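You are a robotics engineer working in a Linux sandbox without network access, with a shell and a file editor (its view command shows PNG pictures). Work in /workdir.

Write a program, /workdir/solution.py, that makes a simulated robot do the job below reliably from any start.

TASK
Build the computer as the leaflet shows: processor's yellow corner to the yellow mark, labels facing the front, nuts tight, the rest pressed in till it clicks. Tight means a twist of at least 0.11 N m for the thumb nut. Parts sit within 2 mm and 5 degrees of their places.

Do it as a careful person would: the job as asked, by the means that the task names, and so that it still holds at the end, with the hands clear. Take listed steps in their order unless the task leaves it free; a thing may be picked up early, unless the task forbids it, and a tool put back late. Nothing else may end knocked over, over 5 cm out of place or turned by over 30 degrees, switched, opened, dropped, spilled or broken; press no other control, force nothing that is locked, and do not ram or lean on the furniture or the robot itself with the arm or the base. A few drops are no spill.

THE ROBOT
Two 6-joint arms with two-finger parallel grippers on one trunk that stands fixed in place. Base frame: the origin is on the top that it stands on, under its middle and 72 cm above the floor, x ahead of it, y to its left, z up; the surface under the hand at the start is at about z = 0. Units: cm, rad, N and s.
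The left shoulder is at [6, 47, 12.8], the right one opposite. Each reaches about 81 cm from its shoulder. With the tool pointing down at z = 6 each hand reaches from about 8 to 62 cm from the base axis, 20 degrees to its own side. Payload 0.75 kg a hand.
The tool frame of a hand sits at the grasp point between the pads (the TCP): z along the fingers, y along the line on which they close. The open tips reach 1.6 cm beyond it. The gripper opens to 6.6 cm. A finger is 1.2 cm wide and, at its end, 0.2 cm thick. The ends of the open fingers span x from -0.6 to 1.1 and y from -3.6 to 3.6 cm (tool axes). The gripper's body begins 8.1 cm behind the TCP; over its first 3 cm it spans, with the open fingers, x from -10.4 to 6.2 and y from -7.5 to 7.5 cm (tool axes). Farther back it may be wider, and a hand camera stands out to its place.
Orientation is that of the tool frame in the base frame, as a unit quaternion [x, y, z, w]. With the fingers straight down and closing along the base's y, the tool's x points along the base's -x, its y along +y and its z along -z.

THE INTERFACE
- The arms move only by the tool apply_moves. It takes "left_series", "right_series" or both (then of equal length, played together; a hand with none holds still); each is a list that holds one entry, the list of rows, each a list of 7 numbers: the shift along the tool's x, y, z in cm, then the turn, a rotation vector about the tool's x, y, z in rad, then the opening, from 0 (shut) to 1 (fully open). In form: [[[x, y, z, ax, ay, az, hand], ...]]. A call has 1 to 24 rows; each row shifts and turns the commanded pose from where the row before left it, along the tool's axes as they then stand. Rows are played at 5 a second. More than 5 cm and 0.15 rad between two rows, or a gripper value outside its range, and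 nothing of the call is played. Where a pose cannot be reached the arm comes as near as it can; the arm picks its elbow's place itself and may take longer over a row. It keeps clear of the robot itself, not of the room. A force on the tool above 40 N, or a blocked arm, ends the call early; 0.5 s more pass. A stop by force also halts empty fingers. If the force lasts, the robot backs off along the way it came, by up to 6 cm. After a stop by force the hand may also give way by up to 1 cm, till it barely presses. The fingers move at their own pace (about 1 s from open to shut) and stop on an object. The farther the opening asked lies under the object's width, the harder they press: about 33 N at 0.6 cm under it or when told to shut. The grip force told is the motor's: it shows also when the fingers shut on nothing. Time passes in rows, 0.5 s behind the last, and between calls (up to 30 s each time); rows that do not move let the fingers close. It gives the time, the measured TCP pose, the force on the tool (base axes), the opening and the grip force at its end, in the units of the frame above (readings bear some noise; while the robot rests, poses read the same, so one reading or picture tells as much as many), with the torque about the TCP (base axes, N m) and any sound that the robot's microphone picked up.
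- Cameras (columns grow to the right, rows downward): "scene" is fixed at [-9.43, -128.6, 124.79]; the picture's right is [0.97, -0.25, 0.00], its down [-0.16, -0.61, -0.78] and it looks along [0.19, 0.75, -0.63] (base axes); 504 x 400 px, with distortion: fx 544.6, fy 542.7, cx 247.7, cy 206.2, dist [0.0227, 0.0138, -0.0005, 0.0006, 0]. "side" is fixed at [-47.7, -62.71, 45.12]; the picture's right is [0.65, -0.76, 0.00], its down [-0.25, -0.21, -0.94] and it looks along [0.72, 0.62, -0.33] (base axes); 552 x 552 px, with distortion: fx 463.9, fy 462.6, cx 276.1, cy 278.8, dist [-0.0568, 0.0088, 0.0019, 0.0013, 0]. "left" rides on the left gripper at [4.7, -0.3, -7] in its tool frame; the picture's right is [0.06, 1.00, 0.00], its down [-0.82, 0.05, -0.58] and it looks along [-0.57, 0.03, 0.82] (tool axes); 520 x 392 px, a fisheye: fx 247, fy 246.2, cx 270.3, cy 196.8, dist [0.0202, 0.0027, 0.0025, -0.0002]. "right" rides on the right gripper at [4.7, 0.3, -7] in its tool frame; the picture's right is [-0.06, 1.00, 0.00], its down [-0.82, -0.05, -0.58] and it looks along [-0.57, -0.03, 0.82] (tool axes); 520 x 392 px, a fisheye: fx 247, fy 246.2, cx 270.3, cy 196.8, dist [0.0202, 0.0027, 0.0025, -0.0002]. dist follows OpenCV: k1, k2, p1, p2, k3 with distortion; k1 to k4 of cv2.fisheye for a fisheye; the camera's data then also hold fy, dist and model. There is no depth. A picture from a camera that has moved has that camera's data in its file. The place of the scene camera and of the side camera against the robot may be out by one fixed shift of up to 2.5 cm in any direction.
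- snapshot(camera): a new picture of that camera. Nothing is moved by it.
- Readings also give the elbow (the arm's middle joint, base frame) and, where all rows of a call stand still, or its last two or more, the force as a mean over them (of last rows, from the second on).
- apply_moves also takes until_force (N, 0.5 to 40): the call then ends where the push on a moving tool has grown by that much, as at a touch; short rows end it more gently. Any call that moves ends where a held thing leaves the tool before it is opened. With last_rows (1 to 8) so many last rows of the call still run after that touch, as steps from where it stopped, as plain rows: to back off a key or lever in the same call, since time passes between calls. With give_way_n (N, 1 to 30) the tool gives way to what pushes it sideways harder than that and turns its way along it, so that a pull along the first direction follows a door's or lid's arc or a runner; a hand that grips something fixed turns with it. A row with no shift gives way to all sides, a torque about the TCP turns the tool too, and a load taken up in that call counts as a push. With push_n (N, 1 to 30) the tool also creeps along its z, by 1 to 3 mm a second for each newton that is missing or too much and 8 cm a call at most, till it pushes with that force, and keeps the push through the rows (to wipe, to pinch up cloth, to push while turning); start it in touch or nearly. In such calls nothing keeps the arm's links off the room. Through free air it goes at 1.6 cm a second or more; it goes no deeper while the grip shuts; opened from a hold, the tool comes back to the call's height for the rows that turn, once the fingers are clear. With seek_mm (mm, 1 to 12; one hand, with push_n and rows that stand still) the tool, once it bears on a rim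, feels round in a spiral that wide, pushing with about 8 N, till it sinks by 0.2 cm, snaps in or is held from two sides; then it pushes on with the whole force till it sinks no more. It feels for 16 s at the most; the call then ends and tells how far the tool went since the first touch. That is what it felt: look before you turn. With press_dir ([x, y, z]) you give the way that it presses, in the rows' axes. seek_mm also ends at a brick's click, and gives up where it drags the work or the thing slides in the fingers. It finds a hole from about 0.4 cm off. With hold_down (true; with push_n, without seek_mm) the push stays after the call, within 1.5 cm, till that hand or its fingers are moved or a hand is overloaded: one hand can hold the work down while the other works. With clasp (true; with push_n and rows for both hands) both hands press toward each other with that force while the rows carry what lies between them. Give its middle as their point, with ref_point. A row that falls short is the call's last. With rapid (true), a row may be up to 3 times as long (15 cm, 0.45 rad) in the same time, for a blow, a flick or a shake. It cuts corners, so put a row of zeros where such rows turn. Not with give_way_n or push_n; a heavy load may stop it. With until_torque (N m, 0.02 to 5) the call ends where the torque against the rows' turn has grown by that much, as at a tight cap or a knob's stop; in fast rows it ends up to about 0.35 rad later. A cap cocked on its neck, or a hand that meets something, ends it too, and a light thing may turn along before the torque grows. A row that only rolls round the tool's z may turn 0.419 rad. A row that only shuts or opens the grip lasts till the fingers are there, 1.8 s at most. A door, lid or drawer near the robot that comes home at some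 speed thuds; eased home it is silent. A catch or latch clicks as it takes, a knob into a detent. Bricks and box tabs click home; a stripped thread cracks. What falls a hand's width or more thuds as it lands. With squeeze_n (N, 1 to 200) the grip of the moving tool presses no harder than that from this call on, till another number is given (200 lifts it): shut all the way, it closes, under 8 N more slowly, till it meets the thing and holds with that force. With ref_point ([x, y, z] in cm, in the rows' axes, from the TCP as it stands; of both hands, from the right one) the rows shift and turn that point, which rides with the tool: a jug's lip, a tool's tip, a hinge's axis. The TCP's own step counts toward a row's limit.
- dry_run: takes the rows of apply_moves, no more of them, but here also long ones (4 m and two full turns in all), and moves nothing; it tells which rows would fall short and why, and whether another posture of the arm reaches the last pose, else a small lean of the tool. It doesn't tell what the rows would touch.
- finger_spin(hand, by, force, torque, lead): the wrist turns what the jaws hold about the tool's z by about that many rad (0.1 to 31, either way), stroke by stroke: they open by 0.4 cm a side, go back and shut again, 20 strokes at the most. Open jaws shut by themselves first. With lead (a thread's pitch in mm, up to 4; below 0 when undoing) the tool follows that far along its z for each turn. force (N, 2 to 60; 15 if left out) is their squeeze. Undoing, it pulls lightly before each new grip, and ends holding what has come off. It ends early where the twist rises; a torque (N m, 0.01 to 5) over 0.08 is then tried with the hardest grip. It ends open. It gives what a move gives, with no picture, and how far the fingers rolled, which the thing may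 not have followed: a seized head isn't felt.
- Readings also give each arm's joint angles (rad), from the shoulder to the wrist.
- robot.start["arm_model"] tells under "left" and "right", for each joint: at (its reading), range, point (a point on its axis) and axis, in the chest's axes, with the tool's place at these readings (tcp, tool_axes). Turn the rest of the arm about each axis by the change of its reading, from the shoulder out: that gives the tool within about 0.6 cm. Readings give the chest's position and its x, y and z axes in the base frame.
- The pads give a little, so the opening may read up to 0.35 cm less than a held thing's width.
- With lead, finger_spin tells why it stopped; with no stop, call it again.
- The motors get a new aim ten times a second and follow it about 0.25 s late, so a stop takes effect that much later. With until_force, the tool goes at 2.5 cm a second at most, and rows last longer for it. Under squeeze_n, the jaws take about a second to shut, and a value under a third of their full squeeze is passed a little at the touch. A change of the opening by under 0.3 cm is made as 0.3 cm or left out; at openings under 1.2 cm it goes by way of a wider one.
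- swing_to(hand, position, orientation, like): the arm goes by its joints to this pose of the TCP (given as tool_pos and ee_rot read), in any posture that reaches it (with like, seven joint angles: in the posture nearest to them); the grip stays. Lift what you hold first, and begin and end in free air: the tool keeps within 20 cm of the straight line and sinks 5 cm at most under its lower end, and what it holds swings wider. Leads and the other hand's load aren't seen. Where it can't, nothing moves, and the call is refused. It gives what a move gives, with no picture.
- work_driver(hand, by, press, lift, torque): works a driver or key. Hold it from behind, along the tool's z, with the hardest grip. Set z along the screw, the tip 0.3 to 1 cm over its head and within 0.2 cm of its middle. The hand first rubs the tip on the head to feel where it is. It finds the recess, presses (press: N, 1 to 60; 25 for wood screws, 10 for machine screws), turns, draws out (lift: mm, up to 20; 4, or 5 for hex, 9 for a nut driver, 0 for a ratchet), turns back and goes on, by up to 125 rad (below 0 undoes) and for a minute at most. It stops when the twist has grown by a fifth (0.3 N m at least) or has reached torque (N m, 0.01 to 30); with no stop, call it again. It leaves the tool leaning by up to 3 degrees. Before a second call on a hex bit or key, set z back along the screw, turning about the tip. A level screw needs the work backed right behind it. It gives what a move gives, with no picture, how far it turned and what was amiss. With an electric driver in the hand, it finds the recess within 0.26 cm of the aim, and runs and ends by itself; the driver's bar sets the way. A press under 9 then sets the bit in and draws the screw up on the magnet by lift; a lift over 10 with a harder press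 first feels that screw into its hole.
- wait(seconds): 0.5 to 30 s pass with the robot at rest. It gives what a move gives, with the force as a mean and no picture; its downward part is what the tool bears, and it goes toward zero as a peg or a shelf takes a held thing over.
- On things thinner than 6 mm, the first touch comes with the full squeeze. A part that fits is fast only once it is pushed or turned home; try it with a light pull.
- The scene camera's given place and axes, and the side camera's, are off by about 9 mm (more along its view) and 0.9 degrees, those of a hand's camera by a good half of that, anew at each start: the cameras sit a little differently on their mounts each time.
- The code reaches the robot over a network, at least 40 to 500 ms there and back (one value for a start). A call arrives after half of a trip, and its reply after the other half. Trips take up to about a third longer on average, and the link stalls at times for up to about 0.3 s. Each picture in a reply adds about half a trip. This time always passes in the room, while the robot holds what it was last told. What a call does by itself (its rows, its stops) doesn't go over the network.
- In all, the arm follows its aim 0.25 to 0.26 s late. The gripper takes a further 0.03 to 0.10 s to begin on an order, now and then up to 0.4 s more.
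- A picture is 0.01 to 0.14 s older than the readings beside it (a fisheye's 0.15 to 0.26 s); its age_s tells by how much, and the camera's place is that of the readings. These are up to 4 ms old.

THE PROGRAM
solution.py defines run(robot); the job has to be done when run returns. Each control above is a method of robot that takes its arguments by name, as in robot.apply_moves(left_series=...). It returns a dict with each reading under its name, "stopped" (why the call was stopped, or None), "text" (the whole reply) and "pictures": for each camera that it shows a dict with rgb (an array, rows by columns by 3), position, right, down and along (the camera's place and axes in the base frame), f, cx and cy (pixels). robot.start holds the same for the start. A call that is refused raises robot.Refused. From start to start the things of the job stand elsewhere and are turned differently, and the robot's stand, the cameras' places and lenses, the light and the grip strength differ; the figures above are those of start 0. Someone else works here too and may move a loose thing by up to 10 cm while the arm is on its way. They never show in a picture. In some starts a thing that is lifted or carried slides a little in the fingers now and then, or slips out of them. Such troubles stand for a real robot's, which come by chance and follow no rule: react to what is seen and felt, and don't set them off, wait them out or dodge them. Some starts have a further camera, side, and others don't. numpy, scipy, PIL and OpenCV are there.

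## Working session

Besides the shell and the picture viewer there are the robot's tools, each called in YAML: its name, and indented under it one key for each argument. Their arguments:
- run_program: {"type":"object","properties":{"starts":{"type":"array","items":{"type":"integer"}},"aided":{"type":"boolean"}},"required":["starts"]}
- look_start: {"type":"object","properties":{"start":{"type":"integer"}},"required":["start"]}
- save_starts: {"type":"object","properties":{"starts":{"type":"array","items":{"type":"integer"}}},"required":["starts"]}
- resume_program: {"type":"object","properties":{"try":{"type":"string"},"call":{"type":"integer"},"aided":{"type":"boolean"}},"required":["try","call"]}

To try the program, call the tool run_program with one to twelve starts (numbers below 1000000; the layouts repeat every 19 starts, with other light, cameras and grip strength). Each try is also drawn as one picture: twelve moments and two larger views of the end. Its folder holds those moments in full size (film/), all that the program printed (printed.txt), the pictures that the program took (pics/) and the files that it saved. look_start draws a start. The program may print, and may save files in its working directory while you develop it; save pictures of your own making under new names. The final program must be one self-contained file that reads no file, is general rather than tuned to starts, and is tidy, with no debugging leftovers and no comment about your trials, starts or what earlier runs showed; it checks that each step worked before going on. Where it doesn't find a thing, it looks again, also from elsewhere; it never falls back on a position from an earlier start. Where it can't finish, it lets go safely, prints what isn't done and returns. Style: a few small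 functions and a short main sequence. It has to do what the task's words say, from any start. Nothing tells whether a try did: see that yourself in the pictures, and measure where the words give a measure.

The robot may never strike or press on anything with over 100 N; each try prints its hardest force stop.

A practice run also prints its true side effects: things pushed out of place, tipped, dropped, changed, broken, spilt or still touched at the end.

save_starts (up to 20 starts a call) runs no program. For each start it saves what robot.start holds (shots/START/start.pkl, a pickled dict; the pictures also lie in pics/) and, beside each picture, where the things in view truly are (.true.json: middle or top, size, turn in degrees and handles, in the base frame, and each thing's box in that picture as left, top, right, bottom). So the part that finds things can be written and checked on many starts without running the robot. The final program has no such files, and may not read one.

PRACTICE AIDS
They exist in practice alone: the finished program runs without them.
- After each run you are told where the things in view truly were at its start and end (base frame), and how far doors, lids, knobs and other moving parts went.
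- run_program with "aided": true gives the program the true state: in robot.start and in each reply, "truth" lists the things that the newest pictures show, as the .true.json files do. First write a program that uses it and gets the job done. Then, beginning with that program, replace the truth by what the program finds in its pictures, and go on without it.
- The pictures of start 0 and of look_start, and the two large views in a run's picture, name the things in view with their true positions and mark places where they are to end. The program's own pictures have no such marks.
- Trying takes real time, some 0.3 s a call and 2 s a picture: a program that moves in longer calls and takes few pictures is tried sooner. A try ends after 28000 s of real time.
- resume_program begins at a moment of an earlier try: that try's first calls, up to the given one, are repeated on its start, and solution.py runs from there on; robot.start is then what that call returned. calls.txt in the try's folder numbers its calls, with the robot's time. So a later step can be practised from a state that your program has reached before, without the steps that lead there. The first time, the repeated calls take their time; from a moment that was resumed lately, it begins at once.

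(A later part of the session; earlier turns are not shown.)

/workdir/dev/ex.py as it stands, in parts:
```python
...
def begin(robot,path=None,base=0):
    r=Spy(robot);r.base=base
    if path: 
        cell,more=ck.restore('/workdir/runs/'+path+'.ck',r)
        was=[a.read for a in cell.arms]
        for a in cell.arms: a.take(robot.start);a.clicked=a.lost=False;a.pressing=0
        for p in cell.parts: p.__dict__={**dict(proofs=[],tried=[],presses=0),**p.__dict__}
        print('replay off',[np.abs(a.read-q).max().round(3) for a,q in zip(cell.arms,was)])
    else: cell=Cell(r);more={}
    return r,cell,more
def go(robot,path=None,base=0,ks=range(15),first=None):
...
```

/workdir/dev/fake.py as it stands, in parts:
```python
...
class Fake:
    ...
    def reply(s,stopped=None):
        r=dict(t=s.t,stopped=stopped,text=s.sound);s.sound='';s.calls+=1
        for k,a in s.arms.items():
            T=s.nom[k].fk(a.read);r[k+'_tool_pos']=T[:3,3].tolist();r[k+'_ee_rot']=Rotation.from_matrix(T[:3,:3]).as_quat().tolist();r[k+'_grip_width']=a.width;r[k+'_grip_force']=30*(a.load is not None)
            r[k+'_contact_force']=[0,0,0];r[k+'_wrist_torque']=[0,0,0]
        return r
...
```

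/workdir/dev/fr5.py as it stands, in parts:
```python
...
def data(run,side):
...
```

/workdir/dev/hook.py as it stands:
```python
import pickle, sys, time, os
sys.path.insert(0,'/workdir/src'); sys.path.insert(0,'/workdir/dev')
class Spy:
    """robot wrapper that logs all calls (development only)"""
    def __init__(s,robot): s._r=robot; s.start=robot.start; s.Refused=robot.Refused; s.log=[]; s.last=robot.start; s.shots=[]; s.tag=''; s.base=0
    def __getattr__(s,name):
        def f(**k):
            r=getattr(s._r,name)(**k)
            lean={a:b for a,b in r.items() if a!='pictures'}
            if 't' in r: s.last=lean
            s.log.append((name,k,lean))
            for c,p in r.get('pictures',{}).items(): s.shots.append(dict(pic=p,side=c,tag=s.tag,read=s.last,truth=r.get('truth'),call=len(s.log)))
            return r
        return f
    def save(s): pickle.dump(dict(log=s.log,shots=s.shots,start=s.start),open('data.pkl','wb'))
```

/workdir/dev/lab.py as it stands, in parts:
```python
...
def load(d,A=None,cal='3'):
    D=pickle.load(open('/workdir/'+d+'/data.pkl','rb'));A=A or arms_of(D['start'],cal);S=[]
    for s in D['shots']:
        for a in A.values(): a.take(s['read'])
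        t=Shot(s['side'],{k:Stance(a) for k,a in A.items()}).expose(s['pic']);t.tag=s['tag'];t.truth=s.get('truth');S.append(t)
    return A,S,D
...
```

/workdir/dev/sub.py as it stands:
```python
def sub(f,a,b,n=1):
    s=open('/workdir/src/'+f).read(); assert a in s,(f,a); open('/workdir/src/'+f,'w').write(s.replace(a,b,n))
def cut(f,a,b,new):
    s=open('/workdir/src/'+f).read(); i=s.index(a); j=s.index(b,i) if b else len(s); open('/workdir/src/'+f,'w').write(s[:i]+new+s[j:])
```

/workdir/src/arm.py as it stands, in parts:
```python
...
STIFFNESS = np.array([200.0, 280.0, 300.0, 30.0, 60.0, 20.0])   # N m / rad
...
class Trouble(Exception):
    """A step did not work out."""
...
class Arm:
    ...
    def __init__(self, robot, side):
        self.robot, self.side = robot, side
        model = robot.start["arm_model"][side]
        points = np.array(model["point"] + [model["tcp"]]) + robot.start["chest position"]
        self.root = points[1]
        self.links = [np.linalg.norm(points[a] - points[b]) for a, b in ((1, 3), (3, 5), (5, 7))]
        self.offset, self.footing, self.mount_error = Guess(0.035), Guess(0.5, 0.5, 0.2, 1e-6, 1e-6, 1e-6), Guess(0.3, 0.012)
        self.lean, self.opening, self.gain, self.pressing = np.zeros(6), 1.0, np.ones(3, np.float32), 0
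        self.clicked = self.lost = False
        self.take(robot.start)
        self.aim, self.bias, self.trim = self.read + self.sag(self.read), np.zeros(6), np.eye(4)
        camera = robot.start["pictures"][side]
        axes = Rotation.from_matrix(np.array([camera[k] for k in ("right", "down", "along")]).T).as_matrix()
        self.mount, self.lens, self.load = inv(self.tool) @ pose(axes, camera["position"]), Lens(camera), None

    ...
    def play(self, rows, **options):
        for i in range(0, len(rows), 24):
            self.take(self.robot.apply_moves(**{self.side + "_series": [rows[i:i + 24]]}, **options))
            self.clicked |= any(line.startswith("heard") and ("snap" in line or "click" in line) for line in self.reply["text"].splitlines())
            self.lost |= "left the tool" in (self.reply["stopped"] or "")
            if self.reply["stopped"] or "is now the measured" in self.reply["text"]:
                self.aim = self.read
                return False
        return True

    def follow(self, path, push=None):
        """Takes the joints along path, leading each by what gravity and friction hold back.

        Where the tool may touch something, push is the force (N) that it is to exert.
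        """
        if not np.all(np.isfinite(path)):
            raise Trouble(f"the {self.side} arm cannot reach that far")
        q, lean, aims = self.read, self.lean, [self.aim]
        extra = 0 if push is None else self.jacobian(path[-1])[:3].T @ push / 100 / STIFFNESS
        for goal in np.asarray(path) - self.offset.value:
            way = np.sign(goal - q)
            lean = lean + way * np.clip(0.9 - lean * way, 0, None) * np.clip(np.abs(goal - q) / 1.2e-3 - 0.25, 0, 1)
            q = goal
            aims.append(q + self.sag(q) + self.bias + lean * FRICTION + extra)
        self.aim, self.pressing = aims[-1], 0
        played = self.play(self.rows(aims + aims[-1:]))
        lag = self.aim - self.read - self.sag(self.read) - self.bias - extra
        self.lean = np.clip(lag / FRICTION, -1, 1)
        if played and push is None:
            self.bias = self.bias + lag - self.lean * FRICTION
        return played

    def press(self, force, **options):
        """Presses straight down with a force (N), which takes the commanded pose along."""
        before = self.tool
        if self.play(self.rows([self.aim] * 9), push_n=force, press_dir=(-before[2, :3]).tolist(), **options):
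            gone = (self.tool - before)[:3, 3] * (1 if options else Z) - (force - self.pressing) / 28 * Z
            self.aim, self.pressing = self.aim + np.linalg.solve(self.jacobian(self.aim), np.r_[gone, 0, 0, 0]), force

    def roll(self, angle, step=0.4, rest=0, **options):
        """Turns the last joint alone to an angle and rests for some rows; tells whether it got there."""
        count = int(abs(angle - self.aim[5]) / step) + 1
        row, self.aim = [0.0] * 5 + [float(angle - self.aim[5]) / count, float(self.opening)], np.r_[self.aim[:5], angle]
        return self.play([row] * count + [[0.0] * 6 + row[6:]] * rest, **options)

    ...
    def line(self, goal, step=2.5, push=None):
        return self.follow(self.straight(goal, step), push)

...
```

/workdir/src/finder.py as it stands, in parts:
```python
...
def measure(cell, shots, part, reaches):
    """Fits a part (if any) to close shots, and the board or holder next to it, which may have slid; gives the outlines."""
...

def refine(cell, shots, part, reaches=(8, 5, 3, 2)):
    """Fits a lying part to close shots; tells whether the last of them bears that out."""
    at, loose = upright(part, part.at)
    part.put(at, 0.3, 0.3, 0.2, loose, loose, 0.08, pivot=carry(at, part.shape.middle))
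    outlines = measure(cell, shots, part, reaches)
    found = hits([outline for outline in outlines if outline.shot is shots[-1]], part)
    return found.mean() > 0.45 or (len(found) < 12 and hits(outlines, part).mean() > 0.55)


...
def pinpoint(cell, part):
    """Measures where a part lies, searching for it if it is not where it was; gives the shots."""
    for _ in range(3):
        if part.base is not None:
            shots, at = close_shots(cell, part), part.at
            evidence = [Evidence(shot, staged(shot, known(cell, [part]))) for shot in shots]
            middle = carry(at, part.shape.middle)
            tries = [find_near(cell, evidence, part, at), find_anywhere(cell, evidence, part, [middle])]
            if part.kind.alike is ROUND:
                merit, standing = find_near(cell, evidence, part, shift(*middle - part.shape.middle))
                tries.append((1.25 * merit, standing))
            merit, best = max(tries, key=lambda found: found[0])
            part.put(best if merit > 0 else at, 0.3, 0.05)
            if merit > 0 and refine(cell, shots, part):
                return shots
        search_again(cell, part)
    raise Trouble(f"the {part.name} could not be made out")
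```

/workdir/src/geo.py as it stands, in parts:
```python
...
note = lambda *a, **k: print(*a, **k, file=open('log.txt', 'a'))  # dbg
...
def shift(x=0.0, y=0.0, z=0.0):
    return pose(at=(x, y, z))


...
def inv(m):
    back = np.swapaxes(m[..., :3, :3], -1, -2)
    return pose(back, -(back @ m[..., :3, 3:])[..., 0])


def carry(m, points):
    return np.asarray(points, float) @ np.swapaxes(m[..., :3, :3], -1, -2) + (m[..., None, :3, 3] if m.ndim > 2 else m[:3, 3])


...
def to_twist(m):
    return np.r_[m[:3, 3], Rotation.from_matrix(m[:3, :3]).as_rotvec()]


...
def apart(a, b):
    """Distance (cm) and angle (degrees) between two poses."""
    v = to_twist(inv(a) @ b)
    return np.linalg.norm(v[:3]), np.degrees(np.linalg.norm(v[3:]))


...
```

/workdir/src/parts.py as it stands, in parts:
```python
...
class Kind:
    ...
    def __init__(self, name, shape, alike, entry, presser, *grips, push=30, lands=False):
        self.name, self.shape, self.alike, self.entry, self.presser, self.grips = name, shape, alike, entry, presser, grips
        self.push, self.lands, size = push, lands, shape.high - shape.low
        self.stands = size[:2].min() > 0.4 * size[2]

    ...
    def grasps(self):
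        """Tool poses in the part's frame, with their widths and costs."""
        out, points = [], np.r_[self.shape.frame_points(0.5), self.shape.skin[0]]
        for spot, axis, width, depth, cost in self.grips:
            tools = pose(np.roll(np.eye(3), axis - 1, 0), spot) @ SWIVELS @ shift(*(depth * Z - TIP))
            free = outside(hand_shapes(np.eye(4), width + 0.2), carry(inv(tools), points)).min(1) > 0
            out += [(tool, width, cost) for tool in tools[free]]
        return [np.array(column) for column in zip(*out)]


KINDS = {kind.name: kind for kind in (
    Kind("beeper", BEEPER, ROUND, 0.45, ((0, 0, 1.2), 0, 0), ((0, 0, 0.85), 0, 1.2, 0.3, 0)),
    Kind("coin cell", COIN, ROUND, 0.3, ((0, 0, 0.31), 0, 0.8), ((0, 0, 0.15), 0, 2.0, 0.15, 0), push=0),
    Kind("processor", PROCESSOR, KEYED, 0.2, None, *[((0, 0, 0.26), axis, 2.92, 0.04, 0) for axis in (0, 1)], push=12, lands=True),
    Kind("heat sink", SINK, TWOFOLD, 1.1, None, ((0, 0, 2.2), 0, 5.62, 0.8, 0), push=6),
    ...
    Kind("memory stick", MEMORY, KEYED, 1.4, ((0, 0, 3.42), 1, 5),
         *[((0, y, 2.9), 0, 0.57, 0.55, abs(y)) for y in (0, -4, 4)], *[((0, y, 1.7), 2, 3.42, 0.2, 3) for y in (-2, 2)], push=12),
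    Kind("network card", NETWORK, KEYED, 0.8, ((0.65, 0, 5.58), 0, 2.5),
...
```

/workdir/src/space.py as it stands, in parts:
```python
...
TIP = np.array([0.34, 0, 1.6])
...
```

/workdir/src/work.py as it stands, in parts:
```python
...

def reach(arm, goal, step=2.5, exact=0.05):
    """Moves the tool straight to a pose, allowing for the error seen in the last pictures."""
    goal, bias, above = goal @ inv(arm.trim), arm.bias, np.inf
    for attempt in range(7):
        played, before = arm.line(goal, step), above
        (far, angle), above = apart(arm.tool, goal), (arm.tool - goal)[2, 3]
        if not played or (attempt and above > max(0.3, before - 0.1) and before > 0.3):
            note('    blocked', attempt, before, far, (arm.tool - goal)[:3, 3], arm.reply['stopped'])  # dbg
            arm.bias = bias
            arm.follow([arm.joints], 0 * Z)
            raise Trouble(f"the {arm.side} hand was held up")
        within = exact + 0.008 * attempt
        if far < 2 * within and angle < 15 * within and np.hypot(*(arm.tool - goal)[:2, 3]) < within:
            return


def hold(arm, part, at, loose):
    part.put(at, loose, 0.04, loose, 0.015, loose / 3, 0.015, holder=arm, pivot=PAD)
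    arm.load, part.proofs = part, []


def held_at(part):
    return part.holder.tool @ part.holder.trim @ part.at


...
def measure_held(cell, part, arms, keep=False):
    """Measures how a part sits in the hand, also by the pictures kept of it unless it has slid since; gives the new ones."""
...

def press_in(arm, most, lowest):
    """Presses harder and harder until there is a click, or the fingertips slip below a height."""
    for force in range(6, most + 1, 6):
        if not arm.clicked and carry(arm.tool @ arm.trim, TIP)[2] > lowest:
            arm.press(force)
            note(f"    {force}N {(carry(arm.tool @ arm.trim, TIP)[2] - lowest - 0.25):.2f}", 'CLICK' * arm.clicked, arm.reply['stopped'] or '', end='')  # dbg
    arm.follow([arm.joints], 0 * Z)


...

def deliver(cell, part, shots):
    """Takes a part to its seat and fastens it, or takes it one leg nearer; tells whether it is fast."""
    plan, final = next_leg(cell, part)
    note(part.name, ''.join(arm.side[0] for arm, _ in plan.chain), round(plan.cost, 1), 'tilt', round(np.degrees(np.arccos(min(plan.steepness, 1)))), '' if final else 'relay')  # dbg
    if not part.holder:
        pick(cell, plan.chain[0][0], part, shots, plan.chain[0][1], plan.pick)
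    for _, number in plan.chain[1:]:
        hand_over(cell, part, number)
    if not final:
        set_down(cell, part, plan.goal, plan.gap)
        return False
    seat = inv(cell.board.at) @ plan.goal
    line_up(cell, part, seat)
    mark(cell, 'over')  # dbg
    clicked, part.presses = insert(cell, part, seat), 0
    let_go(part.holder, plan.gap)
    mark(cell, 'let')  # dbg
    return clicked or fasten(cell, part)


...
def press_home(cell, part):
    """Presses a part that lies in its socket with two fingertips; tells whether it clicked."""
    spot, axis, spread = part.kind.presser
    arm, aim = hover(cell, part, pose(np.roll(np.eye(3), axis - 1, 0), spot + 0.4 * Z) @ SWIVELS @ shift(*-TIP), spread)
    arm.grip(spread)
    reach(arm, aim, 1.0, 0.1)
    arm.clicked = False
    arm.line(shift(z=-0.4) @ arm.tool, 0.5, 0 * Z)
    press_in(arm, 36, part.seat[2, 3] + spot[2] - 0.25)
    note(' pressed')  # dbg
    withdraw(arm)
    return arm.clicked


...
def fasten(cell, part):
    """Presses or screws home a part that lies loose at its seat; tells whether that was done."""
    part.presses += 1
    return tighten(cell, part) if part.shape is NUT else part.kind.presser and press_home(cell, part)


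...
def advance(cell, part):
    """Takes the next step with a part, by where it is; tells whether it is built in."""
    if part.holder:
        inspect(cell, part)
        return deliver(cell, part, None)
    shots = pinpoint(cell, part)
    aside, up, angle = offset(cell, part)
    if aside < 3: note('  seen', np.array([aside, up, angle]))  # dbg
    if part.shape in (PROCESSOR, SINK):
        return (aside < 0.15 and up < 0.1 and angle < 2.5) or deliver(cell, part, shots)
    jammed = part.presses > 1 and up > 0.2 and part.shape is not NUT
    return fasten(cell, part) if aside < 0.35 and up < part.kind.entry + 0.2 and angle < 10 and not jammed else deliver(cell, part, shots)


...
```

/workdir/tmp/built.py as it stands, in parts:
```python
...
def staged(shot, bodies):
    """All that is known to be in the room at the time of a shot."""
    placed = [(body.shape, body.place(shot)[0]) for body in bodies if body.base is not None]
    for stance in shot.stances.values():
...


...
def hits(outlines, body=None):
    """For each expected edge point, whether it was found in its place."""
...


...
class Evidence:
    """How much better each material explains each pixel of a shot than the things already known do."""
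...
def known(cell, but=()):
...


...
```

```bash
cd /workdir/dev
cat > e.py <<'E'
from sub import *
cut('arm.py','    def press(self','    def roll(','')
sub('arm.py','''self.lean, self.opening, self.gain, self.pressing = np.zeros(6), 1.0, np.ones(3, np.float32), 0''','''self.lean, self.opening, self.gain = np.zeros(6), 1.0, np.ones(3, np.float32)''')
sub('arm.py','''                self.aim = self.read
''','''                self.aim, self.bias = self.read, np.zeros(6)
''')
sub('arm.py','self.aim, self.pressing = aims[-1], 0','self.aim = aims[-1]')
sub('arm.py','''    def roll(self''','''    def relax(self):
        """Takes back any push, and stays."""
        self.follow([self.joints], 0 * Z)

    def roll(self''')
cut('work.py','def reach(','def hold(','''def reach(arm, goal, step=2.5, exact=0.05):
    """Moves the tool straight to a pose, allowing for the error seen in the last pictures; it may touch down a little short of it."""
    goal, bias, heights = goal @ inv(arm.trim), arm.bias, []
    for attempt in range(7):
        played = arm.line(goal, step)
        (far, angle), within = apart(arm.tool, goal), exact + 0.008 * attempt
        heights.append((arm.tool - goal)[2, 3])
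        if played and far < 2 * within and angle < 15 * within and np.hypot(*(arm.tool - goal)[:2, 3]) < within:
            return
        if not played or (attempt and min(heights) > 0.08 and sum(heights) > 0.5 and heights[-1] > heights[-2] - 0.1):
            note('    blocked', np.array(heights), (arm.tool - goal)[:3, 3], arm.reply['stopped'])  # dbg
            arm.bias = bias * played
            arm.relax()
            if played and heights[-1] < 0.38:
                return
            raise Trouble(f"the {arm.side} hand was held up")


''')
cut('work.py','def press_in(','def deliver(','''def press_in(arm, home, most):
    """Presses straight down toward a tool pose, harder and harder, until there is a click or the fingers slip past it."""
    force = 0
    while force <= most and not arm.clicked and (height := (arm.tool - home)[2, 3]) > -0.25:
        played = arm.line(shift(z=height - 0.15) @ home, push=-force * Z)
        note(f"  {force}N {(arm.tool - home)[:3, 3]}", 'CLICK' * arm.clicked, arm.reply['stopped'] or '', end='')  # dbg
        force += 4 * (height - (arm.tool - home)[2, 3] < 0.1) if played else 99
    note('')  # dbg
    arm.relax()


def insert(cell, part, seat):
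    """Lowers a lined-up part into its socket and pushes it as far as the hold allows; tells whether it clicked."""
    arm, goal = part.holder, cell.board.at @ seat
    arm.clicked, home = False, goal @ inv(arm.trim @ part.at)
    arm.line(shift(z=max(part.kind.entry - 0.4, 0)) @ home, 0.5, 0 * Z)
    note('    entered', (held_at(part) - goal)[:3, 3], end='')  # dbg
    press_in(arm, home, part.kind.push)
    if not arm.clicked and part.kind.entry > 0.5 and (held_at(part) - goal)[2, 3] > part.kind.entry - 0.17:
        reach(arm, shift(z=1.5) @ arm.tool @ arm.trim, 1.0, 1)
        raise Trouble(f"the {part.name} did not go in")
    return arm.clicked


''')
sub('work.py','''    arm.line(shift(z=-0.4) @ arm.tool, 0.5, 0 * Z)
    press_in(arm, 36, part.seat[2, 3] + spot[2] - 0.25)
    note(' pressed')  # dbg
''','''    arm.line(shift(z=-0.4) @ arm.tool, 0.5, 0 * Z)
    press_in(arm, shift(z=part.seat[2, 3] + spot[2] - carry(aim, TIP)[2]) @ aim @ inv(arm.trim), 32)
''')
sub('work.py','''            arm.follow([arm.joints], 0 * Z)
            note(f"    {stroke}''','''            arm.relax()
            note(f"    {stroke}''')
sub('parts.py','''(-2, 2)], push=12),''','''(-2, 2)]),''')
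sub('parts.py','push=30','push=28')
sub('parts.py','''0, 1.2, 0.3, 0)),''','''0, 1.2, 0.3, 0), push=12),''')
sub('parts.py','''2.0, 0.15, 0), push=0),''','''2.0, 0.2, 0), push=-1),''')
sub('parts.py','push=12, lands','push=4, lands')
sub('parts.py','push=6','push=0',2)
sub('parts.py','''.min(1) > 0
''','''.min(1) > 0
            free &= (tools[:, 2, 2] < -0.93) | (self.shape.high[2] > 0.5)
''')
E
python e.py; sed -i 's/a.clicked=a.lost=False;a.pressing=0/a.clicked=a.lost=False/' ex.py
cd ..; cat > solution.py <<'E'
import sys; sys.path.insert(0,'/workdir/dev')
from ex import *
def run(robot): go(robot,ks=[9,10,11,12,13,14])
E
grep -n "pressing" src/*.py
```

```text
(no output)
```

run_program:
  starts: [14,5]

```text
start 14: the program ran to its end; ended at 864 s after 460 calls; force stops 0; side effects: none; picture: runs/041_start14/film.png
truly, at the start (base frame, cm): processor middle [23.1, -21.8, 1.5], turned -1.0 degrees; heat sink middle [53.3, -38.7, 1.7], turned 47.0 degrees; thumb nut middle [28.7, -17.2, 1.5], turned 155.0 degrees; thumb nut middle [29.3, -22.3, 2.6], turned -81.0 degrees; thumb nut middle [29.8, -25.8, 2.6], turned -81.0 degrees; thumb nut middle [30.4, -29.2, 2.6], turned -81.0 degrees; cooling fan middle [25.5, -36.6, 1.4], turned -22.0 degrees; memory stick middle [30.1, 35.5, 2.3], turned 25.0 degrees; memory stick middle [32.0, 31.4, 2.3], turned 25.0 degrees; graphics card middle [25.9, 44.7, 4.1], turned -65.0 degrees; network card middle [28.5, 40.5, 3.7], turned -65.0 degrees; disk drive middle [34.9, -32.6, 5.6], turned -81.0 degrees; disk drive middle [39.5, -31.8, 5.6], turned -81.0 degrees; coin cell middle [23.8, -26.5, 1.5], turned -81.0 degrees; beeper middle [16.3, -2.4, 0.6], turned 178.0 degrees; mainboard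 frame middle [33.8, 4.0, 2.5], turned -90.0 degrees
truly, at the end (base frame, cm): processor middle [23.1, -21.8, 1.5], turned -1.0 degrees; heat sink middle [53.3, -38.7, 1.7], turned 47.0 degrees; thumb nut middle [28.7, -17.1, 1.5], turned 64.0 degrees; thumb nut middle [29.2, -22.3, 2.6], turned -81.0 degrees; thumb nut middle [29.8, -25.8, 2.6], turned -81.0 degrees; thumb nut middle [30.3, -29.3, 2.6], turned -81.0 degrees; cooling fan middle [25.5, -36.6, 1.4], turned -22.0 degrees; memory stick middle [26.0, 5.1, 3.9], turned -90.0 degrees; memory stick middle [28.2, 5.1, 3.9], turned -90.0 degrees; graphics card middle [35.8, 14.4, 5.9], turned -90.0 degrees; network card middle [39.5, 18.3, 5.5], turned -90.0 degrees; disk drive middle [29.8, -7.0, 6.6], turned -90.0 degrees; disk drive middle [37.8, -7.0, 6.6], turned -90.0 degrees; coin cell middle [23.7, -26.5, 1.5], turned -81.0 degrees; beeper middle [16.3, -2.4, 0.6], turned 178.0 degrees; card holder middle [28.9, 38.0, 1.3], turned -66.0 degrees
unseen []
real 423

start 5: the program ran to its end; ended at 1109 s after 560 calls; force stops 0; side effects: none; picture: runs/041_start5/film.png
truly, at the start (base frame, cm): processor middle [27.3, -19.5, 1.5], turned -10.0 degrees; heat sink middle [54.2, -30.0, 1.7], turned 116.0 degrees; thumb nut middle [33.9, -16.3, 1.5], turned -114.0 degrees; thumb nut middle [33.3, -21.0, 2.6], turned -90.0 degrees; thumb nut middle [33.3, -24.5, 2.6], turned -90.0 degrees; thumb nut middle [33.3, -28.0, 2.6], turned -90.0 degrees; cooling fan middle [6.8, -22.0, 0.8], turned -74.0 degrees; memory stick middle [36.5, 33.9, 2.3], turned -5.0 degrees; memory stick middle [36.2, 29.4, 2.3], turned -5.0 degrees; graphics card middle [37.3, 44.0,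 4.1], turned -95.0 degrees; network card middle [48.5, 41.7, 0.8], turned 44.0 degrees; disk drive middle [37.3, -32.0, 5.6], turned -90.0 degrees; disk drive middle [41.9, -32.0, 5.6], turned -90.0 degrees; coin cell middle [27.2, -24.3, 1.5], turned -90.0 degrees; beeper middle [17.1, 3.7, 0.6], turned -113.0 degrees; mainboard frame middle [33.8, 4.0, 2.5], turned -90.0 degrees
truly, at the end (base frame, cm): processor middle [27.2, -19.5, 1.5], turned -10.0 degrees; heat sink middle [54.2, -30.0, 1.7], turned 116.0 degrees; thumb nut middle [33.9, -16.4, 1.5], turned -114.0 degrees; thumb nut middle [33.2, -21.0, 2.6], turned -90.0 degrees; thumb nut middle [33.2, -24.5, 2.6], turned -90.0 degrees; thumb nut middle [33.2, -28.0, 2.6], turned -90.0 degrees; cooling fan middle [6.8, -22.0, 0.8], turned -74.0 degrees; memory stick middle [26.0, 5.1, 3.9], turned -90.0 degrees; memory stick middle [28.2, 5.1, 3.9], turned -90.0 degrees; graphics card middle [35.8, 14.4, 5.9], turned -90.0 degrees; network card middle [39.5, 18.3, 5.5], turned -90.0 degrees; disk drive middle [29.8, -7.0, 6.6], turned -90.0 degrees; disk drive middle [37.8, -7.0, 6.6], turned -90.0 degrees; coin cell middle [27.1, -24.3, 1.5], turned -90.0 degrees; beeper middle [17.1, 3.7, 0.6], turned -113.0 degrees; card holder middle [36.7, 36.8, 1.3], turned -95.0 degrees
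unseen []
real 512
```

```bash
cd /workdir/runs; for r in 041_start14 041_start5; do echo == $r; grep -v "carrier" $r/log.txt | cut -c1-400; done
```

```text
== 041_start14
memory stick l 0.0 tilt 0 
    held 168 179 [-0.   -0.03  2.16] [-0.71  0.01 -0.  ]
  lined 2 [-0.04 -0.01  0.11] [ 0.4  0.1 -0. ]
@over9 131
    entered [0.   0.09 1.06]  0N [-0.02  0.1   0.89]    0N [-0.01  0.1   0.9 ]    4N [0.06 0.08 0.76]    4N [0.03 0.07 0.64]    4N [0.03 0.07 0.63]    8N [0.05 0.08 0.55]    12N [0.05 0.07 0.54]    16N [0.06 0.06 0.5 ]    20N [0.03 0.02 0.4 ]    20N [0.03 0.02 0.4 ]    24N [0.02 0.02 0.38]    28N [-0.06  0.02 -0.03] CLICK 
@let9 147
@in9 147
memory stick l 0.4 tilt 0 
    held 169 181 [-0.    0.08  2.28] [-0.93  0.01  0.03]
  lined 2 [ 0.03 -0.06 -0.02] [-0.1 -0.4  0.2]
@over10 193
    entered [-0.02  0.05  1.09]  0N [0.01 0.09 0.83]    0N [0.01 0.09 0.81]    4N [0.01 0.05 0.74]    8N [0.01 0.02 0.63]    8N [0.01 0.01 0.61]    12N [-0.    0.04  0.57]    16N [-0.02 -0.02  0.14] CLICK 
@let10 204
@in10 204
network card l 0.0 tilt 0 
    held 62 95 [ 0.29 -0.01  3.82] [ 0.16 -0.53  0.1 ]
  lined 2 [ 0.03 -0.02  0.09] [ 0.2 -0.3 -0. ]
@over11 248
    entered [-0.02 -0.01  0.55]  0N [-0.    0.03  0.35]    0N [-0.   -0.04  0.2 ]    0N [-0.01 -0.04  0.19]    4N [-0.03 -0.02  0.07] CLICK 
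@let11 256
@in11 256
graphics card l 0.2 tilt 0 
    held 227 237 [0.63 0.74 4.31] [-0.15 -1.33  0.09]
  lined 1 [-0.   -0.    0.02] [-0.2  0.2  0. ]
@over12 295
    entered [-0.02  0.02  0.54]  0N [-0.02  0.02  0.54]    4N [-0.05 -0.02  0.22]    4N [-0.05 -0.03  0.13]    8N [-0.06 -0.02  0.1 ]    12N [-0.04 -0.01 -0.  ] CLICK 
@let12 304
@in12 304
drive r 0.0 tilt 0 
    held 94 113 [0.01 0.31 7.69] [1.07 0.18 0.11]
  lined 2 [-0.05 -0.   -0.1 ] [ 0.  -0.2  0.1]
@over13 355
    entered [ 0.02 -0.13  1.86]  0N [ 0.04 -0.11  1.75]    0N [ 0.02 -0.07  1.58]    0N [-0.   -0.08  1.28]    0N [ 0.01 -0.04  1.21]    4N [ 0.03 -0.07  0.76]    4N [-0.04 -0.05  0.46]    4N [-0.03 -0.08  0.25]    4N [-0.01 -0.08  0.17]    8N [ 0.03 -0.07  0.16]    12N [ 0.04 -0.05  0.15]    16N [ 0.04 -0.04  0.14]    20N [ 0.02 -0.04  0.06] CLICK 
@let13 371
@in13 371
drive r 0.0 tilt 0 
    held 95 100 [0.02 0.01 7.5 ] [ 1.11 -0.33  0.48]
    held 71 121 [0.02 0.11 7.49] [ 0.33 -0.31  0.45]
    held 64 120 [0.01 0.06 7.5 ] [ 0.79 -0.23  0.49]
    held 67 120 [0.01 0.06 7.52] [ 0.74 -0.28  0.46]
  lined 5 [0.1  0.08 0.08] [ 0.  -0.3 -0. ]
@over14 443
    entered [-0.05 -0.    1.84]  0N [-0.06  0.01  1.83]    4N [-0.03 -0.13  1.21]    4N [-0.12 -0.11  0.78]    4N [-0.03 -0.03  0.28]    4N [-0.01 -0.04 -0.02]    4N [-0.03 -0.07 -0.02]    8N [-0.02  0.03 -0.05]    12N [-0.02 -0.01 -0.07]    16N [-0.11 -0.03 -0.15] CLICK 
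@let14 456
@in14 456
== 041_start5
memory stick l 0.0 tilt 0 
    held 139 165 [ 0.01 -0.05  2.34] [-0.23 -0.08 -0.01]
  lined 5 [ 0.03 -0.02  0.  ] [ 0.1 -0.3 -0.1]
@over9 153
    entered [-0.09 -0.03  0.95]  0N [-0.07 -0.04  0.63]    0N [-0.06 -0.05  0.62]    4N [-0.02 -0.05  0.49]    4N [-0.02 -0.03  0.45]    8N [-0.04 -0.03  0.42]    12N [-0.02 -0.07  0.3 ]    12N [-0.02 -0.05  0.3 ]    16N [ 0.01 -0.06  0.01] CLICK 
@let9 165
@in9 165
memory stick l 0.4 tilt 0 
    held 137 151 [0.02 0.04 2.46] [-1.21 -0.08 -0.18]
  lined 5 [-0.07  0.04 -0.1 ] [-1.4  0.1 -0.3]
@over10 246
    entered [0.   0.06 1.01]  0N [0.   0.07 0.92]    4N [0.01 0.06 0.66]    4N [0.02 0.08 0.59]    8N [0.04 0.07 0.52]    12N [0.02 0.04 0.45]    16N [0.03 0.01 0.39]    20N [0.04 0.01 0.38]    24N [ 0.02 -0.01  0.34]    28N [-0.02  0.03  0.21]    28N [-0.02  0.01  0.16]  
@let10 260
  0N [ 0.22 -0.03  0.33]    4N [ 0.12 -0.04  0.31]    8N [ 0.08 -0.03  0.31]    12N [ 0.02 -0.02  0.33]    16N [-0.   -0.03  0.33]    20N [-0.08 -0.05  0.05] CLICK 
@in10 278
network card lrl 15.7 tilt 10 
    held 281 303 [-0.3   0.47  2.8 ] [0.07 0.22 0.18]
    held 195 249 [-2.05  0.    2.26] [-0.46  0.14  0.18]
    held 100 163 [-0.06  0.    3.85] [-0.04  1.47  0.2 ]
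  lined 3 [0.01 0.01 0.03] [-0.1  0.1 -0.1]
@over11 369
    entered [0.15 0.06 0.54]  0N [0.12 0.08 0.52]    4N [0.12 0.09 0.26]    4N [0.14 0.09 0.17]    8N [0.16 0.04 0.06] CLICK 
@let11 377
@in11 377
graphics card l 0.0 tilt 0 
    held 199 232 [0.5  0.73 4.08] [-0.19 -0.62  0.03]
  lined 1 [ 0.02 -0.03  0.03] [ 0.3  0.2 -0.1]
@over12 415
    entered [-0.07 -0.02  0.34]  0N [-0.05 -0.06  0.17]    0N [-0.02 -0.05  0.14]    4N [-0.04  0.    0.06] CLICK 
@let12 422
@in12 422
drive r 0.0 tilt 0 
    held 88 117 [0.   0.11 7.66] [0.74 0.04 0.13]
  lined 3 [-0.01  0.05 -0.01] [-0.2  0.2  0.1]
@over13 478
    entered [0.02 0.06 2.06]  0N [0.01 0.02 2.06]    4N [ 0.03 -0.06  1.59]    4N [ 0.03 -0.01  1.05]    4N [-0.03 -0.07  0.64]    4N [-0.   -0.04  0.51]    4N [ 0.   -0.06  0.12]    4N [ 0.02 -0.02  0.11]    8N [ 0.05 -0.02  0.1 ]    12N [ 0.05 -0.03  0.09]    16N [ 0.06 -0.04  0.08]    20N [ 0.09 -0.06 -0.01] CLICK 
@let13 493
@in13 493
drive r 0.0 tilt 0 
    held 107 118 [0.01 0.16 7.5 ] [-0.37 -0.08  0.1 ]
  lined 3 [ 0.02 -0.   -0.  ] [0.  0.  0.3]
@over14 541
    entered [-0.   -0.09  1.91]  0N [-0.04 -0.1   1.7 ]    0N [ 0.01 -0.07  1.64]    4N [-0.03 -0.09  1.3 ]    4N [-0.05 -0.1   0.98]    4N [ 0.03 -0.09  0.53]    4N [-0.02 -0.14  0.18]    4N [-0.02 -0.1   0.11]    8N [-0.   -0.07  0.08]    12N [ 0.   -0.06  0.08]    16N [ 0.03 -0.06  0.07]    20N [ 0.03 -0.07 -0.03] CLICK 
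@let14 556
@in14 556
```

```bash
cd /workdir; python - <<'E'
import json,glob,pickle
for i in range(19):
    S=pickle.load(open(f'shots/{i}/start.pkl','rb'))
    for f in sorted(glob.glob(f'shots/{i}/pics/*.true.json')):
        T=json.load(open(f));T=T if isinstance(T,list) else T.get('things',T)
        b=[t for t in T if 'mainboard' in str(t)[:200]]
        if b: print(i,{k:v for k,v in b[0].items() if k!='box'},S['chest position']);break
E
cd dev; python - <<'E'
from lab import *
import numpy as np
for run in ('038_start3','038_start5','041_start14','041_start5','031_start14','035_start3'):
    D=pickle.load(open(f'/workdir/runs/{run}/data.pkl','rb'))
    print(run,[max(r.get(s+'_grip_force',0) for n,k,r in D['log']) for s in('left','right')],[np.percentile([r[s+'_grip_force'] for n,k,r in D['log'] if r.get(s+'_grip_force',0)>10] or [0],[25,50,75]) for s in('left','right')])
E
```

```text
0 {'name': 'mainboard frame', 'centre': [28.8, 4.0, 2.5], 'size': [31.0, 20.0, 5.0], 'yaw': -90.0, 'tilt': 0, 'foot_top_z': [0.0, 5.0]} [0.01, -0.0, 12.81]
1 {'name': 'mainboard frame', 'centre': [33.8, 4.0, 2.5], 'size': [31.0, 20.0, 5.0], 'yaw': -90.0, 'tilt': 0, 'foot_top_z': [0.0, 5.0]} [0.02, -0.01, 12.81]
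2 {'name': 'mainboard frame', 'centre': [33.8, 4.0, 2.5], 'size': [31.0, 20.0, 5.0], 'yaw': -90.0, 'tilt': 0, 'foot_top_z': [0.0, 5.0]} [0.0, -0.0, 12.79]
3 {'name': 'mainboard frame', 'centre': [33.8, 4.0, 2.5], 'size': [31.0, 20.0, 5.0], 'yaw': -90.0, 'tilt': 0, 'foot_top_z': [0.0, 5.0]} [0.01, -0.0, 12.8]
4 {'name': 'mainboard frame', 'centre': [33.8, 4.0, 2.5], 'size': [31.0, 20.0, 5.0], 'yaw': -90.0, 'tilt': 0, 'foot_top_z': [0.0, 5.0]} [-0.01, -0.0, 12.8]
5 {'name': 'mainboard frame', 'centre': [33.8, 4.0, 2.5], 'size': [31.0, 20.0, 5.0], 'yaw': -90.0, 'tilt': 0, 'foot_top_z': [0.0, 5.0]} [0.02, -0.0, 12.81]
7 {'name': 'mainboard frame', 'centre': [33.8, 4.0, 2.5], 'size': [31.0, 20.0, 5.0], 'yaw': -90.0, 'tilt': 0, 'foot_top_z': [0.0, 5.0]} [-0.01, 0.0, 12.81]
8 {'name': 'mainboard frame', 'centre': [33.8, 4.0, 2.5], 'size': [31.0, 20.0, 5.0], 'yaw': -90.0, 'tilt': 0, 'foot_top_z': [0.0, 5.0]} [-0.0, -0.01, 12.8]
9 {'name': 'mainboard frame', 'centre': [33.8, 4.0, 2.5], 'size': [31.0, 20.0, 5.0], 'yaw': -90.0, 'tilt': 0, 'foot_top_z': [0.0, 5.0]} [0.0, -0.01, 12.79]
12 {'name': 'mainboard frame', 'centre': [33.8, 4.0, 2.5], 'size': [31.0, 20.0, 5.0], 'yaw': -90.0, 'tilt': 0, 'foot_top_z': [0.0, 5.0]} [-0.01, 0.01, 12.79]
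13 {'name': 'mainboard frame', 'centre': [33.8, 4.0, 2.5], 'size': [31.0, 20.0, 5.0], 'yaw': -90.0, 'tilt': 0, 'foot_top_z': [0.0, 5.0]} [0.01, 0.01, 12.82]
14 {'name': 'mainboard frame', 'centre': [33.8, 4.0, 2.5], 'size': [31.0, 20.0, 5.0], 'yaw': -90.0, 'tilt': 0, 'foot_top_z': [0.0, 5.0]} [0.0, -0.01, 12.8]
15 {'name': 'mainboard frame', 'centre': [28.8, -1.0, 2.5], 'size': [31.0, 20.0, 5.0], 'yaw': -90.0, 'tilt': 0, 'foot_top_z': [0.0, 5.0]} [0.0, 0.02, 12.8]
16 {'name': 'mainboard frame', 'centre': [33.8, 4.0, 2.5], 'size': [31.0, 20.0, 5.0], 'yaw': -90.0, 'tilt': 0, 'foot_top_z': [0.0, 5.0]} [0.01, -0.0, 12.81]
17 {'name': 'mainboard frame', 'centre': [33.8, 4.0, 2.5], 'size': [31.0, 20.0, 5.0], 'yaw': -90.0, 'tilt': 0, 'foot_top_z': [0.0, 5.0]} [-0.0, 0.0, 12.8]
18 {'name': 'mainboard frame', 'centre': [33.8, 4.0, 2.5], 'size': [31.0, 20.0, 5.0], 'yaw': -90.0, 'tilt': 0, 'foot_top_z': [0.0, 5.0]} [0.0, 0.01, 12.8]
038_start3 [33.8, 34.1] [array([23.2, 32.6, 33. ]), array([32.6, 32.9, 33.2])]
038_start5 [33.8, 33.6] [array([32.6, 32.9, 33.2]), array([32.6, 32.9, 33.1])]
041_start14 [34.2, 33.7] [array([32.8, 33. , 33.2]), array([32.8, 33. , 33.2])]
041_start5 [34.0, 33.7] [array([32.8, 33. , 33.2]), array([32.8 , 33.  , 33.15])]
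031_start14 [33.8, 33.5] [array([32.6, 32.9, 33.1]), array([32.8  , 32.95 , 33.175])]
035_start3 [33.8, 0.3] [array([32.775, 33.   , 33.2  ]), array([0., 0., 0.])]
```

```bash
cd /workdir/dev; cat > e.py <<'E'
from sub import *
sub('work.py','''    if not arm.clicked and part.kind.entry > 0.5 and''','''    if not arm.clicked and part.kind.entry > 0.5 and part.kind.push > 12:
        measure_held(cell, part, cell.arms)
        note('    after', to_twist(inv(goal) @ held_at(part)) * (1, 1, 1, 57, 57, 57))  # dbg
    if not arm.clicked and part.kind.entry > 0.5 and''')
sub('work.py','''    shots = pinpoint(cell, part)
''','''    if part.shape is NUT and 0 < part.presses < 3:
        return fasten(cell, part)
    shots = pinpoint(cell, part)
''')
sub('work.py','''    if part.shape in (PROCESSOR, SINK):
        return (aside < 0.15 and up < 0.1 and angle < 2.5) or deliver(cell, part, shots)
''','''    if part.kind.play:
        return np.all(np.less((aside, up, angle), part.kind.play)) or deliver(cell, part, shots)
''')
sub('parts.py','push=28, lands=False):','push=28, lands=False, play=None):')
sub('parts.py','''self.push, self.lands, size = push, lands, shape.high''','''self.push, self.lands, self.play, size = push, lands, play, shape.high''')
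sub('parts.py','lands=True)','lands=True, play=(0.16, 0.12, 3))')
sub('parts.py','0.8, 0), push=0)','0.8, 0), push=0, play=(0.22, 0.3, 4.5))')
sub('finder.py','''def refine(cell, shots, part, reaches=(8, 5, 3, 2)):
    """Fits a lying part to close shots; tells whether the last of them bears that out."""''','''def refine(cell, shots, part, share=0.45):
    """Fits a lying part to close shots; tells whether the last of them shows a share of its edges there."""''')
sub('finder.py','''    outlines = measure(cell, shots, part, reaches)
    found''','''    outlines = measure(cell, shots, part, (8, 5, 3, 2))
    found''')
sub('finder.py','''    return found.mean() > 0.45 or (len(found) < 12 and hits(outlines, part).mean() > 0.55)''','''    note('    refined', [f"{hits([o], part).sum()}/{len(hits([o], part))}" for o in outlines if o.body is part])  # dbg
    return found.mean() > share or (len(found) < 12 and hits(outlines, part).mean() > share + 0.1)''')
sub('finder.py','''            evidence = [Evidence(shot, staged(shot, known(cell, [part]))) for shot in shots]
            middle = carry(at''','''            if part.grasp is not None and refine(cell, shots[::-1], part, 0.55) and refine(cell, shots, part, 0.55):
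                return shots
            evidence = [Evidence(shot, staged(shot, known(cell, [part]))) for shot in shots]
            middle = carry(at''')
sub('finder.py','''            if merit > 0 and refine(cell, shots, part):''','''            note('    merits', [round(t[0]) for t in tries])  # dbg
            if merit > 0 and refine(cell, shots, part):''')
E
python e.py
cd ..; cat > solution.py <<'E'
import sys; sys.path.insert(0,'/workdir/dev')
from ex import *
def run(robot): go(robot,ks=range(9))
E
```

```text
(no output)
```

run_program:
  starts: [5,6]

```text
start 5: the program ran to its end; ended at 13940 s after 5857 calls; force stops 7, the hardest at 56 N; side effects: none; picture: runs/042_start5/film.png
truly, at the start (base frame, cm): processor middle [27.3, -19.5, 1.5], turned -10.0 degrees; heat sink middle [54.2, -30.0, 1.7], turned 116.0 degrees; thumb nut middle [33.9, -16.3, 1.5], turned -114.0 degrees; thumb nut middle [33.3, -21.0, 2.6], turned -90.0 degrees; thumb nut middle [33.3, -24.5, 2.6], turned -90.0 degrees; thumb nut middle [33.3, -28.0, 2.6], turned -90.0 degrees; cooling fan middle [6.8, -22.0, 0.8], turned -74.0 degrees; memory stick middle [36.5, 33.9, 2.3], turned -5.0 degrees; memory stick middle [36.2, 29.4, 2.3], turned -5.0 degrees; graphics card middle [37.3, 44.0, 4.1], turned -95.0 degrees; network card middle [48.5, 41.7, 0.8], turned 44.0 degrees; disk drive middle [37.3, -32.0, 5.6], turned -90.0 degrees; disk drive middle [41.9, -32.0, 5.6], turned -90.0 degrees; coin cell middle [27.2, -24.3, 1.5], turned -90.0 degrees; beeper middle [17.1, 3.7, 0.6], turned -113.0 degrees; mainboard frame middle [33.8, 4.0, 2.5], turned -90.0 degrees
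truly, at the end (base frame, cm): heat sink middle [33.2, 5.2, 4.4], turned 106.0 degrees; thumb nut middle [34.8, 10.6, 5.3], turned 9.0 degrees; thumb nut middle [33.1, 12.4, 2.9], turned 74.0 degrees; thumb nut middle [29.0, 8.9, 5.3], turned -175.0 degrees; thumb nut middle [37.5, 1.6, 5.3], turned -22.0 degrees; cooling fan middle [33.2, 5.2, 6.5], turned 107.0 degrees; memory stick middle [36.5, 33.9, 2.3], turned -5.0 degrees; memory stick middle [36.2, 29.4, 2.3], turned -5.0 degrees; graphics card middle [37.3, 44.0, 4.1], turned -95.0 degrees; network card middle [48.5, 41.7, 0.8], turned 44.0 degrees; disk drive middle [28.1, -45.5, 5.6], turned -135.0 degrees; disk drive middle [31.4, -48.7, 5.6], turned -135.0 degrees; coin cell middle [26.5, -32.9, 1.5], turned -136.0 degrees; beeper middle [21.3, 11.1, 2.6], turned 171.0 degrees; parts holder middle [30.5, -39.5, 1.3], turned -135.0 degrees; card holder middle [36.7, 36.7, 1.3], turned -95.0 degrees
ce on the tool passed its limit at 40 N (the readings are from after the stop); the commanded pose is now the measured one
thumb nut: trying again, as the thumb nut could not be made out
FAILED 4 the thumb nut could not be built in
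thumb nut: trying again, as the thumb nut was missed
thumb nut: trying again, as the left hand was held up
thumb nut: trying again, as the thumb nut was missed
thumb nut: trying again, as the left hand was held up
thumb nut: trying again, as the left arm was stopped: stopped in row 10 (left hand): the held thing left the tool; the commanded pose is now the measured one
thumb nut: trying again, as the right hand was held up
thumb nut: trying again, as the thumb nut was not found
thumb nut: trying again, as the right arm was stopped: stopped in row 17 (right hand): the force on the tool passed its limit at 45 N (the readings are from after the stop); the commanded pose is now the measured one
thumb nut: trying again, as the right arm was stopped: stopped in row 6 (right hand): the force on the tool passed its limit at 56 N (the readings are from after the stop); the commanded pose is now the measured one
thumb nut: trying again, as the right hand was held up
thumb nut: trying again, as the right hand was held up
thumb nut: trying again, as the right hand was held up
thumb nut: trying again, as the right hand was held up
FAILED 5 the thumb nut could not be built in
thumb nut: trying again, as the right arm was stopped: stopped in row 17 (right hand): the force on the tool passed its limit at 48 N (the readings are from after the stop); the commanded pose is now the measured one
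thumb nut: trying again, as the thumb nut was not found
thumb nut: trying again, as the thumb nut could not be made out
thumb nut: trying again, as the thumb nut could not be made out
thumb nut: trying again, as the right hand was held up
thumb nut: trying again, as the thumb nut could not be made out
thumb nut: trying again, as the thumb nut could not be made out
thumb nut: trying again, as the thumb nut was not found
thumb nut: trying again, as the thumb nut was not found
thumb nut: trying again, as the thumb nut was not found
thumb nut: trying again, as the thumb nut was not found
thumb nut: trying again, as the thumb nut was not found
thumb nut: trying again, as no way to hold the thumb nut
thumb nut: trying again, as the right hand was held up
FAILED 6 the thumb nut could not be built in
thumb nut: trying again, as the thumb nut did not go in
real 5527

start 6: the program ran to its end; ended at 1025 s after 439 calls; force stops 0; side effects: pc sink is still touched; picture: runs/042_start6/film.png
truly, at the start (base frame, cm): processor middle [22.3, -24.5, 1.5], turned -10.0 degrees; heat sink middle [20.5, -47.3, 1.7], turned -179.0 degrees; thumb nut middle [28.3, -22.5, 2.6], turned -90.0 degrees; thumb nut middle [28.3, -26.0, 2.6], turned -90.0 degrees; thumb nut middle [28.3, -29.5, 2.6], turned -90.0 degrees; thumb nut middle [26.3, -39.7, 1.5], turned -125.0 degrees; cooling fan middle [51.1, -35.3, 0.8], turned 138.0 degrees; memory stick middle [28.0, 27.3, 2.3], turned 16.0 degrees; memory stick middle [29.2, 23.0, 2.3], turned 16.0 degrees; graphics card middle [25.3, 37.1, 4.1], turned -74.0 degrees; network card middle [45.4, 24.2, 0.4], turned -76.0 degrees; disk drive middle [32.3, -37.0, 5.6], turned -90.0 degrees; disk drive middle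 [36.9, -37.0, 5.6], turned -90.0 degrees; coin cell middle [22.2, -29.3, 1.5], turned -90.0 degrees; beeper middle [41.8, -37.1, 0.6], turned 91.0 degrees; parts holder middle [29.8, -31.0, 1.3], turned -90.0 degrees
truly, at the end (base frame, cm): processor middle [31.0, 1.1, 2.5], turned -89.0 degrees; heat sink middle [12.6, 0.4, 10.4], turned -179.0 degrees; thumb nut middle [28.3, -22.5, 2.6], turned -90.0 degrees; thumb nut middle [28.3, -26.0, 2.6], turned -90.0 degrees; thumb nut middle [28.3, -29.5, 2.6], turned -90.0 degrees; thumb nut middle [26.3, -39.7, 1.5], turned -125.0 degrees; cooling fan middle [51.1, -35.3, 0.8], turned 138.0 degrees; memory stick middle [28.0, 27.3, 2.3], turned 16.0 degrees; memory stick middle [29.2, 23.0, 2.3], turned 16.0 degrees; graphics card middle [25.3, 37.1, 4.1], turned -74.0 degrees; network card middle [45.4, 24.2, 0.4], turned -76.0 degrees; disk drive middle [32.3, -37.0, 5.6], turned -90.0 degrees; disk drive middle [36.9, -37.0, 5.6], turned -90.0 degrees; coin cell middle [22.2, -29.3, 1.5], turned -90.0 degrees; beeper middle [41.8, -37.1, 0.6], turned 91.0 degrees; mainboard frame middle [29.2, 0.4, 2.5], turned -89.0 degrees
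eeper: trying again, as no way to hold the beeper
beeper: trying again, as no way to hold the beeper
beeper: trying again, as no way to hold the beeper
beeper: trying again, as no way to hold the beeper
beeper: trying again, as no way to hold the beeper
beeper: trying again, as no way to hold the beeper
beeper: trying again, as no way to hold the beeper
beeper: trying again, as the right hand was held up
beeper: trying again, as the right hand was held up
beeper: trying again, as no way to hold the beeper
beeper: trying again, as no way to hold the beeper
beeper: trying again, as no way to hold the beeper
beeper: trying again, as no way to hold the beeper
beeper: trying again, as no way to hold the beeper
FAILED 0 the beeper could not be built in
coin cell: trying again, as no way to hold the coin cell
coin cell: trying again, as no way to hold the coin cell
coin cell: trying again, as no way to hold the coin cell
coin cell: trying again, as no way to hold the coin cell
coin cell: trying again, as no way to hold the coin cell
coin cell: trying again, as no way to hold the coin cell
coin cell: trying again, as no way to hold the coin cell
coin cell: trying again, as no way to hold the coin cell
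coin cell: trying again, as no way to hold the coin cell
coin cell: trying again, as no way to hold the coin cell
coin cell: trying again, as no way to hold the coin cell
coin cell: trying again, as no way to hold the coin cell
coin cell: trying again, as no way to hold the coin cell
coin cell: trying again, as no way to hold the coin cell
FAILED 1 the coin cell could not be built in
heat sink: trying again, as the heat sink did not go in
heat sink: trying again, as no free way for the right arm
heat sink: trying again, as no place for the right hand to go
heat sink: trying again, as no free way for the right arm
heat sink: trying again, as no place for the right hand to go
heat sink: trying again, as no place for the right hand to go
heat sink: trying again, as no place for the right hand to go
heat sink: trying again, as no free way for the right arm
heat sink: trying again, as no place for the right hand to go
heat sink: trying again, as no place for the right hand to go
heat sink: trying again, as no place for the right hand to go
heat sink: trying again, as no free way for the right arm
heat sink: trying again, as no place for the right hand to go
heat sink: trying again, as no place for the right hand to go
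FAILED 3 the heat sink could not be built in
real 631
```

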